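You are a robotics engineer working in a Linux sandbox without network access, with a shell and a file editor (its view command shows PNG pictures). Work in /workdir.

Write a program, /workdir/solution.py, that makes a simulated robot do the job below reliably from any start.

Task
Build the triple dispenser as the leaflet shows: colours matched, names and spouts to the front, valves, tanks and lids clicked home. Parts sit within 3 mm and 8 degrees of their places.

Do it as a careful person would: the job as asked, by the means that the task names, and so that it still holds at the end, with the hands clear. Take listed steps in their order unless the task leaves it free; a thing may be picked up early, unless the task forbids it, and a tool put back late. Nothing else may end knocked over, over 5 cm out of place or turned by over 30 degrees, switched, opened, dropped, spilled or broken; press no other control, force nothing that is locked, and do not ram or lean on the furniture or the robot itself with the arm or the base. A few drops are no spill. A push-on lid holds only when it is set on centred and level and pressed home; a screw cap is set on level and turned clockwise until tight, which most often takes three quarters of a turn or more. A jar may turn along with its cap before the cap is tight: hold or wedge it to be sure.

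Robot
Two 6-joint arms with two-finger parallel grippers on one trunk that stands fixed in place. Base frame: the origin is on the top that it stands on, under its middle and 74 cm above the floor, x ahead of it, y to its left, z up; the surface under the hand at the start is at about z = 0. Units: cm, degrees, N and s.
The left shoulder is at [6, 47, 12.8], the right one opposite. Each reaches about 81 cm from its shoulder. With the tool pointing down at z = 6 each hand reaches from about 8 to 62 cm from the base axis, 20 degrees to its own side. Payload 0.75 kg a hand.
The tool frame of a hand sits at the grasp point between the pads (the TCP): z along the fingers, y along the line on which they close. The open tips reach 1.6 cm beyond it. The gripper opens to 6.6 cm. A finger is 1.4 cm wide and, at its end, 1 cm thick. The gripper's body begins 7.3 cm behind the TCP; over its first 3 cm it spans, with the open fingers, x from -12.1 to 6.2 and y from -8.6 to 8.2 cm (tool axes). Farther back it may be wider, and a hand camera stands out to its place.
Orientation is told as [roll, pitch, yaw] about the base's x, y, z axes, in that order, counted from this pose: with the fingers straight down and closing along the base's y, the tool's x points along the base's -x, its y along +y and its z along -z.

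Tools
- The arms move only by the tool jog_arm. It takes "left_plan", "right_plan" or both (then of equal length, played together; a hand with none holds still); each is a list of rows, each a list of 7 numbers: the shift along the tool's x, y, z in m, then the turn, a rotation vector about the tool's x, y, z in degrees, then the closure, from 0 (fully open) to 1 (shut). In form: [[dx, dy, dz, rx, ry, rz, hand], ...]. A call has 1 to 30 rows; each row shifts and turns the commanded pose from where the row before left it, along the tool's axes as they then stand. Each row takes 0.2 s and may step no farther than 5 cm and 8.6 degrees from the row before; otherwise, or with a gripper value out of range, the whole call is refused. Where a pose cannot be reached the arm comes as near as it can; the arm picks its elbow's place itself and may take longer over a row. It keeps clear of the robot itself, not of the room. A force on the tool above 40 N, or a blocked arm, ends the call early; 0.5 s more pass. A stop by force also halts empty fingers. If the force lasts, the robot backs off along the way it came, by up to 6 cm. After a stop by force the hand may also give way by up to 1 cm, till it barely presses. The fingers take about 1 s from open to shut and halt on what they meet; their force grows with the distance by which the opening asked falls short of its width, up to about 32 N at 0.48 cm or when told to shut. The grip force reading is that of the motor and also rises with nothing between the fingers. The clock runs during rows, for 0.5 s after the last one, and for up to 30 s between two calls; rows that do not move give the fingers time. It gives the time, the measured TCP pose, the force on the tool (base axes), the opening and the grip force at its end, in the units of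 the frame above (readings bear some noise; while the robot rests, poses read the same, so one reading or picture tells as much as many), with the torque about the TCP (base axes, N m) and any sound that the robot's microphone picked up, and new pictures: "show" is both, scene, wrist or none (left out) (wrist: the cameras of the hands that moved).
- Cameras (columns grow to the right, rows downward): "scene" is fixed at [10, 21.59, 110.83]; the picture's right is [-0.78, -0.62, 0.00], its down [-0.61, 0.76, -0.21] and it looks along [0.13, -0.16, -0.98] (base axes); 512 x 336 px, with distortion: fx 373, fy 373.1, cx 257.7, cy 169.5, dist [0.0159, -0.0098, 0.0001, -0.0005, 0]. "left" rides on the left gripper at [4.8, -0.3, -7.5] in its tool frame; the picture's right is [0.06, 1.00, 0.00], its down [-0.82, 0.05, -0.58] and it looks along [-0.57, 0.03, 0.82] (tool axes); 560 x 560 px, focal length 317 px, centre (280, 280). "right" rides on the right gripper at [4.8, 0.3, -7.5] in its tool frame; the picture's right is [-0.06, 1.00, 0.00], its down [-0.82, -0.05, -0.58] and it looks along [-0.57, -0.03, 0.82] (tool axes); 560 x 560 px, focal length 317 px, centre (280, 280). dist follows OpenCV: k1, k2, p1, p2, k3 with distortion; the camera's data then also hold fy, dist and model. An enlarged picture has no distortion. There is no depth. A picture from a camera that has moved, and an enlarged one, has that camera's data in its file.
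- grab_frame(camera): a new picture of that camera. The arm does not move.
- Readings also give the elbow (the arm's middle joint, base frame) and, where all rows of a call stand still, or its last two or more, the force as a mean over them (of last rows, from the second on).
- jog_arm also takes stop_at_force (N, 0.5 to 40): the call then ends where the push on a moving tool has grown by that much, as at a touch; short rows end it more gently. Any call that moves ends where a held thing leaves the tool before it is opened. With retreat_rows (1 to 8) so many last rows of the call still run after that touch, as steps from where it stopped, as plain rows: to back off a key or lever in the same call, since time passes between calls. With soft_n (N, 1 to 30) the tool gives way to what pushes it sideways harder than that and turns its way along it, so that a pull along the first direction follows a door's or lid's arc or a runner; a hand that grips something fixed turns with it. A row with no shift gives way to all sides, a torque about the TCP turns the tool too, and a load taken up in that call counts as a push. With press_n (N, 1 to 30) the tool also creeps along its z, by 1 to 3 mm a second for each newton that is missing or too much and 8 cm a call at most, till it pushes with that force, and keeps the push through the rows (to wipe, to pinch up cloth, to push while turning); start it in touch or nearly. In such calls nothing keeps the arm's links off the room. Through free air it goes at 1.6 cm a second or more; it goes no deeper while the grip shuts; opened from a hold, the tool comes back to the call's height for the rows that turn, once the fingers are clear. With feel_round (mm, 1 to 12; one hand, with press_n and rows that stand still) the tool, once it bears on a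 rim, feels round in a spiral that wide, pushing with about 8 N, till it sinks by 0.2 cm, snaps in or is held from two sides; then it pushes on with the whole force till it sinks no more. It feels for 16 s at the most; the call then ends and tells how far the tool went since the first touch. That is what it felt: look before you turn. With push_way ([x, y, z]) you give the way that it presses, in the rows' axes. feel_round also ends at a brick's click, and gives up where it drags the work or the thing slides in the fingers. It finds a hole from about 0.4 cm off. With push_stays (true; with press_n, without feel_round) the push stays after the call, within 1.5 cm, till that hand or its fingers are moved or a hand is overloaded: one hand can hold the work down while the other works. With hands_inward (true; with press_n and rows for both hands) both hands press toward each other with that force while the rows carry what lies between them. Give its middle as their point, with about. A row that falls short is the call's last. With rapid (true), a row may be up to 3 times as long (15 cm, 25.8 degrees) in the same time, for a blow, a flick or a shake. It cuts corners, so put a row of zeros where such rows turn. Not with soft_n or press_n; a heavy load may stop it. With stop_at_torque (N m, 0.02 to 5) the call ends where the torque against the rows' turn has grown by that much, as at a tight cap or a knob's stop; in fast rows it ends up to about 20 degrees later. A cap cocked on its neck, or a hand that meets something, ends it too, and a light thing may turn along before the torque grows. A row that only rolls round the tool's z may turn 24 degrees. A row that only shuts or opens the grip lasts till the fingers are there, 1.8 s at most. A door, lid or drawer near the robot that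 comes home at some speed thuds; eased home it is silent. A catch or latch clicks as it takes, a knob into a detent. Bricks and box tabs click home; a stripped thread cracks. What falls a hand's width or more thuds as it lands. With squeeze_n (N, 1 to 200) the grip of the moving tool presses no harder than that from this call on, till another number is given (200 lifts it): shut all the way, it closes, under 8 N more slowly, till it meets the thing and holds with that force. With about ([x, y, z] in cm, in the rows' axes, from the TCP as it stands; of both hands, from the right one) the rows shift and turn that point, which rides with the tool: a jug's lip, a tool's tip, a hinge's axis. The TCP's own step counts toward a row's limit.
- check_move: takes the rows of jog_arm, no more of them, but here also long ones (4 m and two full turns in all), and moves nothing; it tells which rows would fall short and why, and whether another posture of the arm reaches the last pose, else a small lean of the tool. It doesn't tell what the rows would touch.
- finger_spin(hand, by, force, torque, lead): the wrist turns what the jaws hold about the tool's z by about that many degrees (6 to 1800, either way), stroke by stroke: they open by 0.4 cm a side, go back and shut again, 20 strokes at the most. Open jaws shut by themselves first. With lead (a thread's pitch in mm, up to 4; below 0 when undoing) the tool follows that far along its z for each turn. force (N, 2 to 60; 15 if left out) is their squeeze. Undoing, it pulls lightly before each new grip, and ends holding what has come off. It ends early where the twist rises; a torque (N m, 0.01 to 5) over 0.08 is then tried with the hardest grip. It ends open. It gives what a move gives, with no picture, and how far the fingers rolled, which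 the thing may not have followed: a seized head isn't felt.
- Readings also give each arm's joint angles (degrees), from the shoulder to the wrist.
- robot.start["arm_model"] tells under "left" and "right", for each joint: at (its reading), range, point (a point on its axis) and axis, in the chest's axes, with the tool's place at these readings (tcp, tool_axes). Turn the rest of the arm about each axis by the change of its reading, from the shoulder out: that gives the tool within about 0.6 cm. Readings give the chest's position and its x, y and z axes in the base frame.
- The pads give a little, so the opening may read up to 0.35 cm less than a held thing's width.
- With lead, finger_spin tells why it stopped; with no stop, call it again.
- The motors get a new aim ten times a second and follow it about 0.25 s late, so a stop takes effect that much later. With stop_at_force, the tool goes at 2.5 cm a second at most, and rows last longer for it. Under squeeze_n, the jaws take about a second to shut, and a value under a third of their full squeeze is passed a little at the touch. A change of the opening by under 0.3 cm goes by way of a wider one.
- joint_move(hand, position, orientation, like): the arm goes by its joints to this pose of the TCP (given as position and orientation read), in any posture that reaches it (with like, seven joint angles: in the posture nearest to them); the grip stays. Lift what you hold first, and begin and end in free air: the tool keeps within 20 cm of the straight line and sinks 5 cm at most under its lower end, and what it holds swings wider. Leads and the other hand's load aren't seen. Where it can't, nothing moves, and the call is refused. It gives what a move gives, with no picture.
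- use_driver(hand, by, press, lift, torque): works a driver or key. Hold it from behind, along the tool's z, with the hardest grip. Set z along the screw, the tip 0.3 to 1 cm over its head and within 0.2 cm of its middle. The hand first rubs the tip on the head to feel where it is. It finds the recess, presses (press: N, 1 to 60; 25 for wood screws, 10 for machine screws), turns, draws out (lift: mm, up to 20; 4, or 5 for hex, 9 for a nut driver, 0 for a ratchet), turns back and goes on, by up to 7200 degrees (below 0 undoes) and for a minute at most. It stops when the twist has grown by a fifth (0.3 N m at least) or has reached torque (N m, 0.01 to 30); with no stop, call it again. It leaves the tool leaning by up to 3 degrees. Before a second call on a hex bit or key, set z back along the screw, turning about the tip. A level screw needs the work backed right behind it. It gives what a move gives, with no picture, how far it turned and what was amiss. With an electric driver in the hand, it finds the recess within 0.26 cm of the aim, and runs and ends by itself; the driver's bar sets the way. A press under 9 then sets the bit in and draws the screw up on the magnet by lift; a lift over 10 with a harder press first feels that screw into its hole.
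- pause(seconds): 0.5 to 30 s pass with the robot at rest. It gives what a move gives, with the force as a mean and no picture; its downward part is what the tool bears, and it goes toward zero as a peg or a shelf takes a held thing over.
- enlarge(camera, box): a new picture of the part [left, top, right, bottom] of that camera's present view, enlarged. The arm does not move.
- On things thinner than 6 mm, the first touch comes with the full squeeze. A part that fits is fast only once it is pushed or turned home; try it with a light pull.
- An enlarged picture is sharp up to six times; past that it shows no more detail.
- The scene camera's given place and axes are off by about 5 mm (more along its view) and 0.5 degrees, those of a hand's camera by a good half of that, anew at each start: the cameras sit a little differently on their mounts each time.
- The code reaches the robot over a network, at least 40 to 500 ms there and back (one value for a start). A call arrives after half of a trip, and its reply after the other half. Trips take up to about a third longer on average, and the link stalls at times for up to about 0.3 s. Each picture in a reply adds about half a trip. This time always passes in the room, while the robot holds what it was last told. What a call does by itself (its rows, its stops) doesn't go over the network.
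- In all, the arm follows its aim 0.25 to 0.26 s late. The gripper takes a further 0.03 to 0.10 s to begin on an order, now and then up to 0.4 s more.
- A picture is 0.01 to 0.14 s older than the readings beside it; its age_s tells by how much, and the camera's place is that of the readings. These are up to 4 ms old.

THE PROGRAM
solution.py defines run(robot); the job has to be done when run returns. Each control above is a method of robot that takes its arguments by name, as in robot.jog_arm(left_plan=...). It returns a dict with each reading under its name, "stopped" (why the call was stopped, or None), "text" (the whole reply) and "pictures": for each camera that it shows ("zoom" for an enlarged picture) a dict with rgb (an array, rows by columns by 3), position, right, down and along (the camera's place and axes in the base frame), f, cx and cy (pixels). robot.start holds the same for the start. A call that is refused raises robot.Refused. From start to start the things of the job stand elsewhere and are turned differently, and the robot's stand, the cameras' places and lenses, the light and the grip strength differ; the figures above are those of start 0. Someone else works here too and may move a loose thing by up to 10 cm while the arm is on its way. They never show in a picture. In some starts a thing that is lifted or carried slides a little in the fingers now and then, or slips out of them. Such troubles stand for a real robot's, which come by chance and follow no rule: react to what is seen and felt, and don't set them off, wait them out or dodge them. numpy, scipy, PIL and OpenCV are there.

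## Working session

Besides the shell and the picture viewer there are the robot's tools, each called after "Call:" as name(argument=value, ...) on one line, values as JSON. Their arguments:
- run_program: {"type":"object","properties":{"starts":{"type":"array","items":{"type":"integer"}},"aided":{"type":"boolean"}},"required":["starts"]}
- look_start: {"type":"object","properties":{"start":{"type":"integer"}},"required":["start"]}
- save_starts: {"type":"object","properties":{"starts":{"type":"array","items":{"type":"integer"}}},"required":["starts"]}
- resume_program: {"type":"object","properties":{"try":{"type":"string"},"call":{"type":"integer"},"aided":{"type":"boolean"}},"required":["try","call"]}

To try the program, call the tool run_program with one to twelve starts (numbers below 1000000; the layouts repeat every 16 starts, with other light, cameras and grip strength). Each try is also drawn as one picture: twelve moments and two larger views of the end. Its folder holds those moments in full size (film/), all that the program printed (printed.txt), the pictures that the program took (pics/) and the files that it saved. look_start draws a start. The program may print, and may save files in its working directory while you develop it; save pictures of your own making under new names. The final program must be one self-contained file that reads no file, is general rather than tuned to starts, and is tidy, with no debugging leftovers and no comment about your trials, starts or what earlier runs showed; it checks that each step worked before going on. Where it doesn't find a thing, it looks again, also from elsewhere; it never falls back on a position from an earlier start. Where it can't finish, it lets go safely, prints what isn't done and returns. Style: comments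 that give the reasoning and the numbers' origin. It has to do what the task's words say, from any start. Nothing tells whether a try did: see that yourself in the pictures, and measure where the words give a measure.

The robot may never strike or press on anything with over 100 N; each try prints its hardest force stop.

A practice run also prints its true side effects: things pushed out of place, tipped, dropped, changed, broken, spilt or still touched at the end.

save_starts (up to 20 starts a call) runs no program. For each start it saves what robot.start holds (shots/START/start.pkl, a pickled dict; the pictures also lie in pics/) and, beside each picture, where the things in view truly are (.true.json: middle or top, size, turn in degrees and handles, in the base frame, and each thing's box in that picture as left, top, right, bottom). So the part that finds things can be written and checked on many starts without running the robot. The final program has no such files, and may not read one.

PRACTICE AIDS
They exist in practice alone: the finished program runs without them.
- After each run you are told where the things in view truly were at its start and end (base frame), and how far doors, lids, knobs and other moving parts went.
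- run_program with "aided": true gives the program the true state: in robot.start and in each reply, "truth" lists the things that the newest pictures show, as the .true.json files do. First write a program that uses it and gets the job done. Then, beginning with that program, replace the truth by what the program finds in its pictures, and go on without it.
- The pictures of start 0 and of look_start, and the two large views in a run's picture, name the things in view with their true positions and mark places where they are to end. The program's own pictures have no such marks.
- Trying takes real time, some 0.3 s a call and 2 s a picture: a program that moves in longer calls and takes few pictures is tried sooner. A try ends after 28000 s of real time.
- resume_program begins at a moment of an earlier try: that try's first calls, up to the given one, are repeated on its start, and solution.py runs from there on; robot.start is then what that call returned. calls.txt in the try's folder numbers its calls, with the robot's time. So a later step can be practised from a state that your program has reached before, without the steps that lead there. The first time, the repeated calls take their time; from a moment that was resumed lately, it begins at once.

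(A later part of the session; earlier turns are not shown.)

```bash
cd /workdir; cat src/40_arm.py
```

```text
# ---------------------------------------------------------------------------
# The arms. Joints: waist, shoulder, elbow, forearm roll, wrist pitch, tool
# roll. Link lengths and ranges are those of robot.start["arm_model"].
# ---------------------------------------------------------------------------

SHOULDERS = {"left": np.array([6.0, 47.0, 12.8]), "right": np.array([6.0, -47.0, 12.8])}
UPPER_ARM, FOREARM, HAND = np.array([6.0, 0.0, 30.0]), 30.0, 19.97
JOINT_AXES = (2, 1, 1, 2, 1, 2)
DOWN = frame(rotation=np.diag([-1.0, 1.0, -1.0]))    # the tool at roll = pitch = yaw = 0


class Trouble(Exception):
    """A step did not go as meant, and may be tried again."""


def links(q, side):
    """The frame of each joint after it has turned, and last the tool's."""
    pose, frames = frame(SHOULDERS[side]), []
    offsets = (0, 0, 0), (0, 0, 0), UPPER_ARM, (0, 0, FOREARM), (0, 0, 0), (0, 0, 0)
    for angle, axis, offset in zip(q, JOINT_AXES, offsets):
        pose = pose @ frame(offset, rot(np.eye(3)[axis] * angle))
        frames.append(pose)
    return frames + [pose @ shift(z=HAND)]


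def forward(q, side):
    return links(q, side)[-1]


def jacobian(q, side):
    """The tool's twist, in its own axes, for a degree of each joint."""
    *joints, tool = links(q, side)
    return np.array([adjoint(inv(tool) @ joint)[:, 3 + axis] for joint, axis in zip(joints, JOINT_AXES)]).T


def inverse(pose, side):
    """The joint angles for a tool pose, elbow up, or None beyond the reach."""
    x, y, z = pose[:3, 3] - HAND * pose[:3, 2] - SHOULDERS[side]
    upper, span = norm(UPPER_ARM), norm((x, y, z))
    bend = (span ** 2 - upper ** 2 - FOREARM ** 2) / (2 * upper * FOREARM)
    if abs(bend) >= 1:
        return None
    bend, crook = np.arccos(bend), np.arctan2(UPPER_ARM[0], UPPER_ARM[2])
    lean = np.arctan2(np.hypot(x, y), z) - np.arctan2(FOREARM * np.sin(bend), upper + FOREARM * np.cos(bend))
    arm = np.degrees([np.arctan2(y, x), lean - crook, bend + crook])
    rest = (rot((0, 0, arm[0])) @ rot((0, arm[1] + arm[2], 0))).T @ pose[:3, :3]
    return np.r_[arm, np.degrees([np.arctan2(rest[1, 2], rest[0, 2]), np.arccos(np.clip(rest[2, 2], -1, 1)),
                                  np.arctan2(rest[2, 1], -rest[2, 0])])]


def picture_pose(picture):
    axes = np.c_[picture["right"], picture["down"], picture["along"]]
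    return frame(picture["position"], Rotation.from_matrix(axes).as_matrix())


def read_pose(reading, side):
    turned = Rotation.from_euler("xyz", reading[side + "_orientation"], degrees=True)
    return frame(reading[side + "_position"], turned.as_matrix()) @ DOWN


class Calibration:
    """A Kalman filter for what the readings do not tell: the dispenser's place
    (x, y, z, heading) and, for each arm, the offsets of its joints, their
    momentary play and how its camera sits on the hand."""

    BASE = slice(0, 4)
    OFFSETS = {"left": slice(4, 10), "right": slice(22, 28)}
    PLAY = {"left": slice(10, 16), "right": slice(28, 34)}
    MOUNT = {"left": slice(16, 22), "right": slice(34, 40)}
    PLAY_SIGMA = np.array([0.1, 0.12, 0.12, 0.2, 0.2, 0.2])

    def __init__(self):
        # Most of the 2 to 6 degrees that a hand is off come from its wrist.
        arm = [1.0, 1.0, 1.0, 2.8, 2.0, 2.5, *self.PLAY_SIGMA, 0.25, 0.25, 0.35, 0.3, 0.3, 0.3]
        self.state, self.cov = np.zeros(40), spread(3, 3, 0.2, 3, *arm, *arm)

    def base(self):
        return shift(*self.state[:3]) @ turn(z=self.state[3])

    def offsets(self, side):
        return self.state[self.OFFSETS[side]] + self.state[self.PLAY[side]]

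    def moved(self, side, travel):
        """The play of a joint is partly forgotten as the arm moves."""
        keep = np.ones(40)
        keep[self.PLAY[side]] = np.exp(-(np.abs(travel) + 0.3 * np.abs(travel).max()) / 25 - 0.01)
        self.state *= keep
        self.cov *= np.outer(keep, keep)
        self.cov[self.PLAY[side], self.PLAY[side]] += np.diag((1 - keep[self.PLAY[side]] ** 2) * self.PLAY_SIGMA ** 2)

    def update(self, expect, fit, own):
        """Takes in a fit. `expect()` gives the pose that the state predicts for
        it and how that changes with the state; `own` is the covariance of what
        the state does not cover."""
        weight = fit.information @ np.linalg.inv(np.eye(6) + own @ fit.information)
        before = self.state.copy()
        for _ in range(3):
            pose, slopes = expect()
            gain = self.cov @ slopes.T @ np.linalg.solve(np.eye(6) + weight @ slopes @ self.cov @ slopes.T, weight)
            self.state = before + gain @ (untwist(inv(pose) @ fit.pose) + slopes @ (self.state - before))
        self.cov -= gain @ slopes @ self.cov
        self.cov = (self.cov + self.cov.T) / 2


class Arm:
    """One arm. Poses are true ones, as far as the calibration knows them; `q`
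    are the joint angles as read and `command` those that the motors aim at."""

    # Weight keeps each joint this far from its aim, before it is measured.
    SAG = np.array([0.0, -0.45, -0.1, 0.0, 0.0, 0.0])
    # Torque for a degree between aim and joint, in N cm, as presses on the table show it.
    STIFFNESS = np.array([300.0, 700.0, 550.0, 150.0, 110.0, 40.0])
    # In a steady descent the force reading wavers by about 1 N; a rise of this much is a touch.
    TOUCH = 2.5

    def __init__(self, robot, side, calibration):
        self.robot, self.side, self.calibration = robot, side, calibration
        self.q, self.closure = inverse(read_pose(robot.start, side), side), 0.0
        self.clicks = 0        # catches heard to take, less those heard to let go
        self.take(robot.start)
        self.sag, self.way = self.SAG.copy(), np.zeros(6)
        self.drag = self.force      # what friction alone shows as an upward force on the way down
        self.command = self.q + self.sag
        self.nominal_mount = inv(read_pose(robot.start, side)) @ picture_pose(robot.start["pictures"][side])

    def take(self, reply):
        self.opening = reply[self.side + "_grip_width"]
        self.force = (reply.get(self.side + "_mean force") or reply[self.side + "_contact_force"])[2]
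        heard = reply.get("heard") or ""
        self.clicks += heard.count("snap") - heard.count("pop")
        self.is_read_at(read_pose(reply, self.side))

    def is_read_at(self, pose):
        travel = wrap(inverse(pose, self.side) - self.q)
        self.calibration.moved(self.side, travel)
        self.q = self.q + travel

    def true_joints(self):
        return self.q + self.calibration.offsets(self.side)

    def pose(self):
        return forward(self.true_joints(), self.side)

    def mount(self):
        return self.nominal_mount @ twist(self.calibration.state[Calibration.MOUNT[self.side]])

    def camera(self):
        return self.pose() @ self.mount()

    def joints_for(self, pose):
        q = inverse(pose, self.side)
        if q is None:
            raise Trouble(f"the {self.side} hand does not reach that far")
        return q - self.calibration.offsets(self.side)

    def levers(self, point):
        """How a degree of each joint shifts this point of the tool and turns the tool, in the robot's axes."""
        axes = self.pose()[:3, :3]
        return adjoint(frame(-axes @ point, axes)) @ jacobian(self.true_joints(), self.side)

    def band(self, q):
        """How far friction keeps each joint behind its aim; the shoulder's grows with its load."""
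        reach = norm((forward(q, self.side)[:3, 3] - SHOULDERS[self.side])[:2])
        return np.array([0.06, 0.35 + 0.0165 * reach, 0.48, 0.14, 0.26, 0.17])

    def steps(self, postures):
        """The rows from each of these postures to the next."""
        poses = [forward(q, self.side) for q in postures]
        changes = [untwist(inv(a) @ b) for a, b in zip(poses, poses[1:])]
        return [[*(change[:3] / 100).tolist(), *change[3:].tolist(), self.closure] for change in changes]

    def rows(self, commands):
        """Rows that lead the aim through these joint angles, evenly in each
        joint, and at most nine tenths of the longest allowed."""
        rows = []
        for command in commands:
            count = int(np.abs(command - self.command).max() / 10) + 1
            while True:
                more = self.steps(np.linspace(self.command, command, count + 1))
                size = max(max(norm(row[:3]) / 0.045, norm(row[3:6]) / 7.7) for row in more)
                if size <= 1:
                    break
                count = max(count + 1, int(count * size))
            rows, self.command = rows + more, command
        return rows

    def still(self, count):
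        return [[0, 0, 0, 0, 0, 0, self.closure]] * count

    def send(self, rows):
        """Plays rows. If they are cut short, the robot aims at where it stands."""
        for first in range(0, len(rows), 30):
            reply = self.robot.jog_arm(**{self.side + "_plan": rows[first:first + 30]})
            self.take(reply)
            if reply["stopped"]:
                self.command, self.sag, self.way = self.q.copy(), self.SAG.copy(), np.zeros(6)
                raise Trouble(f"the {self.side} arm was stopped: {reply['stopped']}")

    def may_go(self, pose):
        """Whether the robot's guard against meeting itself lets the hand come down to a pose."""
        postures = np.linspace(self.command, self.joints_for(shift(z=4) @ pose), 5)
        rows = self.steps([*postures, self.joints_for(pose)])
        return "robot's body" not in self.robot.check_move(**{self.side + "_plan": rows})["text"]

    def follow(self, waypoints):
        """Moves through joint waypoints, leading each joint by its friction."""
        commands, last, start = [], self.q, self.q
        for q in waypoints:
            self.way = np.where(np.abs(q - last) > 0.03, np.sign(q - last), self.way)
            commands.append(q + self.sag + self.way * self.band(q))
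            last = q
        self.send(self.rows(commands) + self.still(2))
        # A joint that has moved lies at the edge of its band, which shows its sag.
        # The waist bears no weight, so what it is off by is mostly chance.
        shows = np.abs(self.q - start) > 0.12
        self.sag += shows * (last - self.q) * (0.3, 0.8, 0.8, 0.6, 0.6, 0.6)

    def line(self, goal):
        """Moves the tool straight to a pose, at about 12 cm a second."""
        start = self.pose()
        change = untwist(inv(start) @ goal)
        count = int(max(norm(change[:3]) / 2.5, norm(change[3:]) / 4)) + 1
        self.follow([self.joints_for(start @ twist(change * k / count)) for k in range(1, count + 1)])

    def nudge(self, step):
        """Adds a little to the aim. Joints that go on the way they went keep
        their friction, so this is far more exact than a fresh aim would be."""
        self.way = np.where(np.abs(step) > 0.03, np.sign(step), self.way)
        self.send(self.rows([self.command + step]) + self.still(2))

    def error(self, goal, point):
        """The shift of a point of the tool, and the turn, that are missing to a pose."""
        pose = self.pose()
        return np.r_[apply(goal, point) - apply(pose, point), rotvec(goal @ inv(pose))]

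    def height(self, goal, point):
        return -self.error(goal, point)[2]

    def sinking(self, point):
        """The joint steps for a centimetre straight down."""
        return np.linalg.lstsq(self.levers(point), (0, 0, -1, 0, 0, 0), rcond=None)[0]

    def steering(self, goal, point, down, gain):
        """The joint steps that lower a point of the tool and make up `gain` of
        what else it is off. Shoulder and elbow stick for long once they turn
        back, so they are only hurried or held back, and the wrist does the rest."""
        plain, weights = down * self.sinking(point), 1 / np.array([0.02, 0.02, 0.2, 0.4, 0.4, 0.3])
        wish = gain * self.error(goal, point) * (1, 1, 0, 0.7, 0.7, 0.7)
        most = np.r_[0.6 * np.abs(plain[1:3]) + 1e-3, np.full(3, np.inf)]
        return plain + np.r_[0, lsq_linear(self.levers(point)[:, 1:] * weights[:, None], wish * weights, (-most, most)).x]

    def approach(self, goal, point, height):
        """Homes in on a goal while coming down through free air to this height
        over it. Strides of about 0.8 cm are long enough to break every joint loose."""
        for count in range(10):
            above = self.height(goal, point) - height
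            if above < 0.2:
                return
            step = self.steering(goal, point, above / np.ceil(above / 0.95), 0.75)
            # The waist sticks and then jumps, so it is only told where it belongs.
            step[0] = self.joints_for(goal)[0] + self.sag[0] - self.command[0]
            self.nudge(step)
            if count and self.force > self.drag + 3 * self.TOUCH:
                break
            self.drag = max(self.drag, self.force) if count else self.force
        raise Trouble(f"the {self.side} hand met something on its way down")

    def lower(self, goal, point, height, stride, gain=0.0):
        """Goes on down after an approach. Gives False if the tool comes to bear
        on something, or a catch takes, before it is at this height."""
        clicks, aim = self.clicks, self.height(goal, point)
        for _ in range(20):
            before = self.height(goal, point)
            if before < height + 0.08:
                return True
            down = min(stride, before - height)
            self.nudge(self.steering(goal, point, down, gain))
            aim, after = aim - down, self.height(goal, point)
            push = self.force - self.drag
            if self.clicks > clicks or push > self.TOUCH * (1 if before - after < 0.6 * down else 3):
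                # While the arm is held up, the soft wrist goes on and pushes sideways; that is taken back.
                self.nudge(min(aim - after, 0) * self.sinking(point))
                break
        return False

    def press(self, point, done, most):
        """Pushes straight down at a point of the tool, ever harder up to `most`
        newtons, until done(). The push is given as joint torques: an aim below
        the work would wind up the wrist and lever the column over."""
        per_newton, lead = -np.degrees(self.levers(point)[2]) / self.STIFFNESS, self.command - self.q
        if not done():
            for _ in range(0, most, 4):
                self.nudge(4 * per_newton)
                if done():
                    break
            self.nudge(self.q + lead - self.command)
        return done()

    def grip(self, opening):
        self.closure = float(np.clip(1 - opening / 6.6, 0, 1))
        self.send(self.still(3))
```

```bash
cd /workdir; cat src/30_vision.py src/50_eye.py
```

```text
# ---------------------------------------------------------------------------
# Vision. A thing's pose is found by moving its model until the model's
# outline lies on the edges of the right colour in the picture.
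# ---------------------------------------------------------------------------

def table_colour(pixels):
    """The commonest tint among the lighter pixels: that of the bare table."""
    pixels = pixels[pixels.sum(1) > 180] + 1.0
    tint = np.log(pixels[:, [0, 2]] / pixels[:, [1]])
    middle = np.median(tint, 0)
    for radius in (0.15, 0.08, 0.05, 0.05):
        distance = norm(tint - middle, axis=1)
        near = distance <= max(radius, distance.min())
        middle = np.median(tint[near], 0)
    return np.median(pixels[near], 0)


def likeness(pixels, colour):
    """How much pixels (divided by the table's colour) look like this colour:
    about 0 for the table and 1 for a solid part. Black and white are told by
    ratios of brightness, so that a shadow does not weaken their edges."""
    red, green, blue = np.moveaxis(pixels, -1, 0)
    mean = (red + green + blue) / 3
    if colour == "black":
        return -np.log(mean + 0.06) / 1.2
    if colour == "white":
        return np.log(np.minimum(np.minimum(red, green), blue) + 0.15) / 0.45
    warm = (red - blue) * 0.707 / (mean + 0.08)
    leafy = (2 * green - red - blue) * 0.408 / (mean + 0.08)
    if colour == "orange":
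        return np.clip(warm / 0.6, -0.05, 1.3)
    if colour == "green":
        return np.clip(leafy / 0.42, -0.05, 1.3)
    return np.clip((-warm - 0.1 - np.maximum(leafy, 0)) / 0.62, -0.05, 1.3)


class View:
    """One picture. Its methods take points and poses in the camera's axes."""

    def __init__(self, picture, white):
        self.image = (picture["rgb"] / white).astype(np.float32)
        self.size = np.array(self.image.shape[1::-1])
        self.f = picture["f"]
        self.centre = np.array([picture["cx"], picture["cy"]]) - 0.5

    def pixels(self, points):
        return self.centre + self.f * points[..., :2] / np.maximum(points[..., 2:], 0.3)

    def rays(self, pixels):
        return np.concatenate([(pixels - self.centre) / self.f, np.ones(pixels.shape[:-1] + (1,))], -1)

    def inside(self, pixels, border=4):
        return ((pixels > border) & (pixels < self.size - 1 - border)).all(-1)

    def sample(self, pixels):
        flat = pixels.reshape(len(pixels), -1, 2).astype(np.float32)
        values = cv2.remap(self.image, flat[..., 0], flat[..., 1], cv2.INTER_LINEAR,
                           borderMode=cv2.BORDER_REPLICATE)
        return values.reshape(pixels.shape[:-1] + (3,))

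    def cast(self, scene, pixels):
        """Which of the scene's (solid, pose) each pixel shows (-1: none), and at what depth."""
        rays, depth, which = self.rays(pixels), np.full(len(pixels), np.inf), np.full(len(pixels), -1)
        for index, (solid, pose) in enumerate(scene):
            corners = apply(pose, solid.corners)
            if corners[:, 2].max() < 0.3:
                continue
            hull = self.pixels(corners)
            near = np.flatnonzero(((pixels > hull.min(0)) & (pixels < hull.max(0))).all(1))
            if len(near):
                normals = solid.planes[:, :3] @ pose[:3, :3].T
                slope = rays[near] @ normals.T + 1e-12
                reach = (normals @ pose[:3, 3] - solid.planes[:, 3]) / slope
                enter = np.where(slope < 0, reach, 0).max(1)
                leave = np.where(slope > 0, reach, np.inf).min(1)
                hit = (enter < leave) & (enter < depth[near])
                depth[near[hit]], which[near[hit]] = enter[hit], index
        return which, depth

    def mask(self, scene, grow=0):
        mask = np.zeros(self.image.shape[:2], np.uint8)
        for solid, pose in scene:
            corners = apply(pose, solid.corners)
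            if corners[:, 2].min() > 0.3:
                hull = cv2.convexHull(np.round(self.pixels(corners) * 8).astype(np.int32))
                cv2.fillConvexPoly(mask, hull, 1, shift=3)
        return (cv2.dilate(mask, np.ones((2 * grow + 1,) * 2, np.uint8)) if grow else mask) > 0

    def align(self, solids, pose, others, reach):
        """Slides a model up to `reach` pixels to where its colours stand out
        most from what surrounds it. Gives the new pose and that contrast."""
        drawn = self.mask([(solid, pose) for solid in solids if solid.colour])
        if not drawn.any():
            return pose, 0.0
        x, y, width, height = cv2.boundingRect(drawn.astype(np.uint8))
        room = reach + 6
        window = np.s_[max(y - room, 0):y + height + room, max(x - room, 0):x + width + room]
        free, total = ~self.mask(others)[window], 0.0
        for colour in {solid.colour for solid in solids} - {None}:
            shape = self.mask([(solid, pose) for solid in solids if solid.colour == colour and not solid.hole])
            shape = (shape & ~self.mask([(solid, pose) for solid in solids if solid.hole]))[window].astype(np.float32)
            pattern = shape - cv2.GaussianBlur(shape, (0, 0), 3)
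            like = likeness(self.image[window], colour).clip(0, 1.3)
            detail = cv2.copyMakeBorder((like - cv2.GaussianBlur(like, (0, 0), 8)) * free, *[reach] * 4, cv2.BORDER_CONSTANT)
            total = total + cv2.matchTemplate(detail, pattern, cv2.TM_CCORR) / (np.abs(pattern).sum() + 30)
        _, contrast, _, place = cv2.minMaxLoc(total)
        middle = np.array([x + width / 2, y + height / 2])
        return frame(rotation=swing(self.rays(middle), self.rays(middle + place - reach))) @ pose, contrast

    def outline(self, solid, pose, step):
        """Points every `step` pixels round a solid's outline: in its own axes,
        in the picture, and the outward directions there."""
        corners = apply(pose, solid.corners)
        if corners[:, 2].min() < 1:
            return np.zeros((0, 3)), np.zeros((0, 2)), np.zeros((0, 2))
        flat = self.pixels(corners)
        a = cv2.convexHull(flat.astype(np.float32), returnPoints=False)[:, 0]
        b = np.roll(a, -1)
        sides = flat[b] - flat[a]
        lengths = norm(sides, axis=1) + 1e-9
        ends = np.r_[0, np.cumsum(lengths)]
        along = np.arange(step / 2, ends[-1], step)
        k = np.searchsorted(ends, along) - 1
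        a, b, share = a[k], b[k], ((along - ends[k]) / lengths[k])[:, None]
        pixels = flat[a] + share * sides[k]
        normals = sides[k, ::-1] * (1, -1) / lengths[k, None]
        normals *= np.sign(((pixels - flat.mean(0)) * normals).sum(1))[:, None]
        share = share * corners[a, 2:] / (share * corners[a, 2:] + (1 - share) * corners[b, 2:])
        return solid.corners[a] * (1 - share) + solid.corners[b] * share, pixels, normals

    def edges(self, pixels, normals, colour, reach):
        """Looks up to `reach` pixels along each normal for the step out of this
        colour. Gives the edge's offset and its strength."""
        steps = np.arange(-reach - 4, reach + 4.1, 0.5)
        sideways = np.array([-1.5, 0, 1.5])[:, None] * (normals[:, ::-1] * (1, -1))[:, None, None]
        line = self.sample(pixels[:, None, None] + steps[:, None, None] * normals[:, None, None] + sideways).mean(2)
        # A face seen at a glancing angle mirrors the room and keeps only a quarter
        # of its colour. Levelling off the scale makes its outer edge the strongest.
        like = likeness(line, colour)
        total = np.cumsum(0.55 * np.tanh(like / 0.3) if colour in COLOURS else like, 1)
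        k, rows = np.arange(8, len(steps) - 8), np.arange(len(pixels))
        strength = (total[:, k - 1] - total[:, k - 6] - total[:, k + 5] + total[:, k]) / 5
        best = np.argmax(np.minimum(strength, 0.4 + 0.3 * strength) * (1 - 0.5 * (steps[k] / reach) ** 2), 1)
        # The share of each pixel that has the inner colour places the edge to a fraction of a pixel.
        around = line[rows[:, None], k[best, None] + np.arange(-7, 8)]
        inner, outer = around[:, 1:4].mean(1), around[:, -4:-1].mean(1)
        contrast = inner - outer
        share = np.einsum("nkc,nc->nk", around[:, 3:-3] - outer[:, None], contrast)
        share = np.clip(share / ((contrast ** 2).sum(1, keepdims=True) + 1e-9), 0, 1)
        return steps[k[best]] + (share.sum(1) - 4.5) / 2, strength[rows, best]


class Fit:
    """A model fitted to a view.

    `pose` and `cov` say where the solids are expected in the camera's axes and
    how surely (as a twist in the solids' own axes); `others` are the (solid,
    pose) that may hide them. Afterwards `pose` and `cov` include what the
    picture shows, `seen` counts the outline points that ought to be visible
    and `support` is the share of them that lie on an edge."""

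    # Neighbouring edge points share their errors, so each counts as worse than it is.
    EDGE_SIGMA = 1.3
    WEAKEST_EDGE = 0.14

    def __init__(self, view, solids, pose, cov, others=(), reaches=(14, 8, 4, 3), step=5):
        self.view, self.solids, self.others, self.step = view, solids, list(others), step
        prior, change = np.linalg.inv(cov), np.zeros(6)
        self.pose, self.information = pose, np.zeros((6, 6))
        # An enlarged picture also enlarges what the model has wrong.
        scale = float(np.clip(view.f / 450, 1, 2))
        sigma = self.EDGE_SIGMA * scale
        for reach in np.round(np.multiply(reaches, scale)):
            points, targets, normals = self.measure(reach)
            for width in (reach, 0.6 * reach, 0.35 * reach, 0.35 * reach):
                error, slopes = self.errors(points, targets, normals)
                weights = 1 / (1 + (error / width) ** 2) ** 2 / max(sigma, 0.35 * reach) ** 2
                self.information = slopes.T @ (slopes * weights[:, None])
                change -= np.linalg.solve(self.information + prior, slopes.T @ (weights * error) + prior @ change)
                self.pose = pose @ twist(change)
        self.on_edge = np.abs(self.errors(points, targets, normals)[0]) < sigma
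        self.targets = targets
        self.cov = np.linalg.inv(self.information + prior)
        self.change = change
        self.surprise = float(np.sqrt(change @ prior @ change))
        self.hits = int(self.on_edge.sum())
        self.support = self.hits / max(self.seen, 1)

    def measure(self, reach):
        view = self.view
        drawn = [(k, s) for k, s in enumerate(self.solids) if s.colour]
        outlines = [view.outline(solid, self.pose, self.step) for _, solid in drawn]
        owner = np.concatenate([np.full(len(o[0]), k) for (k, _), o in zip(drawn, outlines)]).astype(int)
        points, pixels, normals = (np.concatenate(column) for column in zip(*outlines))
        scene = [(solid, self.pose) for solid in self.solids] + self.others
        colours = np.array([solid.colour or "" for solid, _ in scene] + [""])
        colour, hole = colours[owner], np.array([s.hole for s in self.solids])[owner]
        # A point counts if nothing lies before it, and its own colour does not go on beyond it.
        own = len(self.solids)
        within = view.cast(scene, pixels - 0.7 * normals)[0]
        beyond, behind = view.cast(scene, pixels + 3 * normals)
        depth = apply(self.pose, points)[:, 2]
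        open_beyond = (colours[beyond] != colour) & ((beyond < own) | (behind > depth - 0.6))
        visible = (within < own) & (colours[within] == colour) & (hole | open_beyond) & view.inside(pixels)
        self.seen = int(visible.sum())
        normals = np.where(hole[:, None], -normals, normals)
        found, offsets = np.zeros(len(points), bool), np.zeros(len(points))
        for name in set(colour[visible]):
            k = np.flatnonzero(visible & (colour == name))
            offsets[k], strength = view.edges(pixels[k], normals[k], name, reach)
            found[k] = strength > self.WEAKEST_EDGE
        # An edge that borders on something nearer is that thing's edge.
        targets = pixels + offsets[:, None] * normals
        found[found] = view.cast(self.others, (targets + 2 * normals)[found])[1] > depth[found] - 0.6
        return points[found], targets[found], normals[found]

    def errors(self, points, targets, normals):
        """The points' distances from their edges, and how these change with a twist."""
        seen = apply(self.pose, points)
        depth = np.maximum(seen[:, 2:], 0.3)
        slope = np.c_[normals, -(normals * seen[:, :2]).sum(1, keepdims=True) / depth] * self.view.f / depth
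        slope = slope @ self.pose[:3, :3]
        error = ((self.view.pixels(seen) - targets) * normals).sum(1)
        return error, np.c_[slope, np.radians(np.cross(points, slope))]


# ---------------------------------------------------------------------------
# The hand cameras, tied to the calibration.
# ---------------------------------------------------------------------------

# What no model of a fixed thing gets right: shifts and turns of its fit.
MODEL_ERROR = spread(0.025, 0.025, 0.04, 0.15, 0.15, 0.08)


class Eye:
    """The camera on an arm's hand, with its latest picture."""

    def __init__(self, arm):
        self.arm, self.calibration = arm, arm.calibration
        picture = arm.robot.start["pictures"][arm.side]
        # The fingers fill the sides of a picture from row 205 down; the table shows above them.
        self.white = table_colour(picture["rgb"][:200].reshape(-1, 3))
        self.view = View(picture, self.white)
        self.find_mount()

    def look(self):
        picture = self.arm.robot.grab_frame(camera=self.arm.side)["pictures"][self.arm.side]
        self.arm.is_read_at(picture_pose(picture) @ inv(self.arm.nominal_mount))
        self.view = View(picture, self.white)
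        return self.view

    def zoom(self, point, radius):
        """An enlarged view of a ball round a point."""
        seen = apply(inv(self.arm.camera()), point)
        half = np.clip(self.view.f * radius / max(seen[2], 1), self.view.size[0] / 12, self.view.size[0] / 2 - 1)
        middle = np.clip(self.view.pixels(seen), half, self.view.size - half)
        box = [int(round(value)) for value in (*(middle - half), *(middle + half))]
        picture = self.arm.robot.enlarge(camera=self.arm.side, box=box)["pictures"]["zoom"]
        self.arm.is_read_at(picture_pose(picture) @ inv(self.arm.nominal_mount))
        return View(picture, self.white)

    def find_mount(self):
        """The fingers' outline tells how the camera really sits on the hand."""
        rows = Calibration.MOUNT[self.arm.side]

        def expect():
            slopes = np.zeros((6, 40))
            slopes[:, rows] = -adjoint(self.arm.mount())
            return inv(self.arm.mount()), slopes

        pose, slopes = expect()
        fit = Fit(self.view, finger_solids(self.arm.opening), pose, slopes @ self.calibration.cov @ slopes.T,
                  reaches=(30, 22, 12, 6, 3, 3), step=3)
        if fit.support > 0.8:
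            self.calibration.update(expect, fit, spread(0.02, 0.02, 0.03, 0.05, 0.05, 0.05))

    def fingers(self, margin=0.12):
        return [(solid, inv(self.arm.mount())) for solid in finger_solids(self.arm.opening, margin)]

    def scene(self, things):
        """These things as (solid, pose) in the camera's axes."""
        to_camera = inv(self.arm.camera())
        return [(solid, to_camera @ thing.pose) for thing in things for solid in thing.solids]

    def carried(self, part):
        """The same for a part in this hand, whose pose is in the tool's axes."""
        return [(solid, inv(self.arm.mount()) @ part.pose) for solid in part.solids] if part else []

    def expectation(self, pose, on_base):
        """A function that predicts where the camera sees a pose, given in the
        dispenser's axes or the robot's, and how that depends on the calibration."""
        side = self.arm.side

        def expect():
            slopes = np.zeros((6, 40))
            world = self.calibration.base() @ pose if on_base else pose
            if on_base:
                slopes[:, Calibration.BASE] = adjoint(inv(world) @ frame(self.calibration.state[:3]))[:, [0, 1, 2, 5]]
            joints = -adjoint(inv(world) @ self.arm.pose()) @ jacobian(self.arm.true_joints(), side)
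            slopes[:, Calibration.OFFSETS[side]] = slopes[:, Calibration.PLAY[side]] = joints
            slopes[:, Calibration.MOUNT[side]] = -adjoint(inv(world) @ self.arm.camera())
            return inv(self.arm.camera()) @ world, slopes

        return expect

    def fit(self, solids, expect, own, others, view=None, start=None):
        """Fits solids near where they are expected, searching as far as that is in doubt."""
        view = view or self.view
        pose, slopes = expect()
        cov = 2 * slopes @ self.calibration.cov @ slopes.T + own
        corners = np.concatenate([solid.corners for solid in solids if solid.colour])
        seen = apply(pose, corners)
        corners = corners[view.inside(view.pixels(seen), -40) & (seen[:, 2] > 1)]
        doubt = 0.0
        for change in np.linalg.cholesky(cov).T:
            moved = view.pixels(apply(pose @ twist(change), corners)) - view.pixels(apply(pose, corners))
            doubt += (moved ** 2).sum(1).mean() if len(corners) else 0
        reach = int(np.clip(2.5 * doubt ** 0.5, 5, 60))
        if start is None:
            start = view.align(solids, pose, others, reach)[0] if reach > 9 else pose
        return Fit(view, solids, start, cov, others, reaches=(min(reach, 14), min(reach, 8), 5, 3, 3))

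    def find_dispenser(self):
        """Searches the picture, redrawn as from above, for the three coloured
        pairs of rims. Gives a score (near 3 for a clear view), pose and colour order."""
        per_cm, best = 2.5, (0.0, None, None)
        steps = np.arange(-34, 34, 1 / per_cm)
        across = np.abs(np.arange(-10, 11)) / per_cm
        for yaw in range(-24, 25, 4):
            ahead = shift(34, 0, 0) @ turn(z=yaw)
            columns = dict.fromkeys(COLOURS, 0.0)
            for x, z, (a, b) in ((0, DECK + SOCKET_RIM, (2.5, 2.5)), (SLOT_X, FLOOR + SLOT_RIM, (0.9, 2.9))):
                grid = np.stack(np.meshgrid(steps + x, steps, [z], indexing="ij"), -1)[:, :, 0]
                pixels = self.view.pixels(apply(inv(self.arm.camera()) @ ahead, grid))
                above = self.view.sample(pixels)
                off_rim = np.maximum(across[:, None] - a, across - b)
                near, far = np.exp(-(off_rim / 0.4) ** 2), np.exp(-off_rim ** 2)
                for colour in COLOURS:
                    like = likeness(above, colour).clip(0, 1) * self.view.inside(pixels)
                    rim = cv2.filter2D(like, -1, near / near.sum() - far / far.sum())
                    columns[colour] = columns[colour] + np.sqrt(cv2.dilate(rim, None).clip(0))
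            for order in itertools.permutations(COLOURS):
                total = sum(np.roll(columns[colour], round(k * PITCH * per_cm), 1) for colour, k in zip(order, (-1, 0, 1)))
                _, score, _, (j, i) = cv2.minMaxLoc(cv2.GaussianBlur(total, (0, 0), 1))
                if score > best[0]:
                    best = score, ahead @ shift(steps[i], steps[j]), order
        return best

    def leaflet_scores(self, poses):
        """For each pose, how much whiter the picture is inside the sheet's edges than outside."""
        across, up = np.linspace(-20, 20, 24), np.linspace(1, 20, 8)
        white = likeness(cv2.GaussianBlur(self.view.image, (0, 0), 1), "white").clip(0, 1.2)
        white[self.view.mask(self.fingers(0.4))] = np.nan
        sides = []
        for inset in (0.6, -0.6):
            edge = [(inset, y, 0) for y in across] + [(x, y, 0) for x in up for y in both(21 - inset)]
            edge = np.c_[apply(turn(y=-60), edge), np.ones(len(edge))]
            pixels = self.view.pixels((edge @ (inv(self.arm.camera()) @ poses).transpose(0, 2, 1))[..., :3])
            columns, rows = np.moveaxis(np.round(pixels).astype(int).clip(0, self.view.size - 1), -1, 0)
            sides.append(np.where(self.view.inside(pixels), white[rows, columns], np.nan))
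        return np.nansum((sides[0] - sides[1]).clip(-0.4, 0.4), 1)

    def spot(self, known):
        """The loose parts in the picture. `known` things are looked past."""
        view, camera = self.view, self.arm.camera()
        others = self.scene(known) + self.fingers()
        rays = view.rays(np.stack(np.meshgrid(*map(np.arange, view.size)), -1)) @ camera[:3, :3].T
        ground = camera[:3, 3] + rays * (camera[2, 3] - 2) / np.maximum(-rays[..., 2:], 0.01)
        # Past 60 degrees from the vertical, things hide each other and their places are too unsure.
        free = (-rays[..., 2] > 0.5 * norm(rays, axis=2)) & (np.abs(ground[..., :2] - (38, 0)) < (36, 70)).all(2)
        free &= ~view.mask(others, grow=2)
        smooth, found = cv2.GaussianBlur(view.image, (0, 0), 1), []
        for colour in (*COLOURS, "black", "white"):
            like = likeness(smooth, colour)
            if colour == "white":
                like = like - cv2.morphologyEx(like, cv2.MORPH_OPEN, np.ones((25, 25), np.uint8))
            patches = (like > (0.55 if colour == "black" else 0.25)) & free
            for contour in cv2.findContours(patches.astype(np.uint8), cv2.RETR_EXTERNAL, cv2.CHAIN_APPROX_NONE)[0]:
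                contour = contour if colour in COLOURS else cv2.convexHull(contour)
                if cv2.contourArea(contour) > 50:
                    blob = (cv2.drawContours(np.zeros(free.shape, np.uint8), [contour], 0, 1, -1) > 0) & free
                    match = blob.sum() > 50 and self.identify(blob, colour, float(np.median(like[blob])), free, others)
                    if match:
                        found.append(match)
                        free &= ~view.mask(self.scene([match]))
        return found

    def identify(self, blob, colour, depth_of_colour, free, others):
        """Tries each kind of part on a patch of colour. Gives the part that fits best, if any does."""
        view, camera, best = self.view, self.arm.camera(), (0, None)
        # The table shows through a tank, which leaves it little more than half the colour.
        kinds = ["tank"] * (depth_of_colour < 0.9) + ["plate", "valve", "lid"] * (depth_of_colour > 0.6)
        kinds = {"white": ["strainer"], "black": ["seal"]}.get(colour, kinds)
        target = np.argwhere(blob).mean(0)[::-1]

        def on_table(pixel, height):
            ray = camera[:3, :3] @ view.rays(pixel)
            return (camera[:3, 3] - ray * (camera[2, 3] - height) / ray[2]) * (1, 1, 0)

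        for kind in kinds:
            trials = []
            for yaw in range(0, {"plate": 180, "valve": 90}.get(kind, 1), 15):
                part = Thing(kind, colour, turn(z=yaw))
                height = part.middle()[2]
                part.pose[:3, 3] = on_table(target, height)
                for _ in range(3):
                    shape = view.mask(self.scene([part])[:1]) & free
                    moments = cv2.moments(shape.astype(np.uint8))
                    middle = np.array([moments["m10"], moments["m01"]]) / moments["m00"] if shape.any() else target
                    part.pose[:3, 3] += on_table(target, height) - on_table(middle, height)
                trials.append(((shape & blob).sum() / (shape | blob).sum(), part))
            overlap, part = max(trials, key=lambda trial: trial[0])
            if overlap > 0.5:
                fit = self.fit(part.solids, self.expectation(part.pose, False), spread(0.4, 0.4, 0.05, 0.3, 0.3, 8), others)
                part.pose, part.evidence = camera @ fit.pose, fit.hits * fit.support * overlap ** 2
                score = overlap + fit.support
                if fit.support > 0.6 and fit.hits > 6 and score > best[0]:
                    best = score, part
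        return best[1]

    def read_front(self, part, others):
        """Looks closely for a plate's name or a valve's spout. If the picture
        tells, turns the part's pose so that they face its front and returns True."""
        if part.kind == "plate" and abs(self.facing(part)) < 0.33:
            return False
        view = self.zoom(part.middle(), 6)
        others = self.scene(others) + self.fingers()
        fit = self.fit(part.solids, self.expectation(part.pose, False), spread(0.15, 0.15, 0.05, 0.3, 0.3, 3), others, view)
        if fit.support < 0.6:
            return False

        def visible(points, pose):
            """The pixels of those of the points that nothing hides."""
            seen = apply(pose, points)
            pixels = view.pixels(seen)
            depth = view.cast([(solid, pose) for solid in part.solids[:2]] + others, pixels)[1]
            return pixels[view.inside(pixels) & (depth > seen[:, 2] - 0.1)]

        if part.kind == "plate":
            away = 0 if self.facing(part) > 0 else 180
            grid = [(-0.7, y, z) for y in np.linspace(-1.6, 1.6, 50) for z in np.linspace(1.1, 1.9, 12)]
            pixels = visible(grid, fit.pose @ turn(z=away))
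            if len(pixels) < len(grid) / 2:
                return False
            # White letters lift the colour's weakest channel well above that of the bare face.
            weakest = view.sample(pixels[:, None]).min(2)
            lettered = (weakest > 1.5 * np.percentile(weakest, 20) + 0.03).mean()
            if 0.03 < lettered < 0.1:
                return False
            yaw = away if lettered >= 0.1 else away + 180
        else:
            # Polished metal mirrors light and dark in streaks, where the table is even.
            light = np.log(cv2.GaussianBlur(view.image.mean(2), (0, 0), 1.5) + 0.1)
            streaks = np.hypot(*np.gradient(light)) * view.f / fit.pose[2, 3]
            grid = [(x, y, 1.5) for x in np.linspace(-4.6, -3, 16) for y in np.linspace(-0.4, 0.4, 7)]
            shares = []
            for yaw in range(0, 360, 90):
                columns, rows = visible(grid, fit.pose @ turn(z=yaw)).astype(int).T
                shares.append((streaks[rows, columns] > 1.0).mean() if len(rows) > 25 else np.nan)
            shares = np.array(shares)
            if (shares > 0.35).sum() != 1 or (shares > 0.2).sum() != 1:
                return False
            yaw = 90 * np.nanargmax(shares)
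        part.pose, part.front_known = part.pose @ turn(z=yaw), True
        return True

    def facing(self, part):
        """The cosine between a part's front and the way to the camera."""
        way = self.arm.camera()[:3, 3] - part.middle()
        return -part.pose[:3, 0] @ way / norm(way)
```

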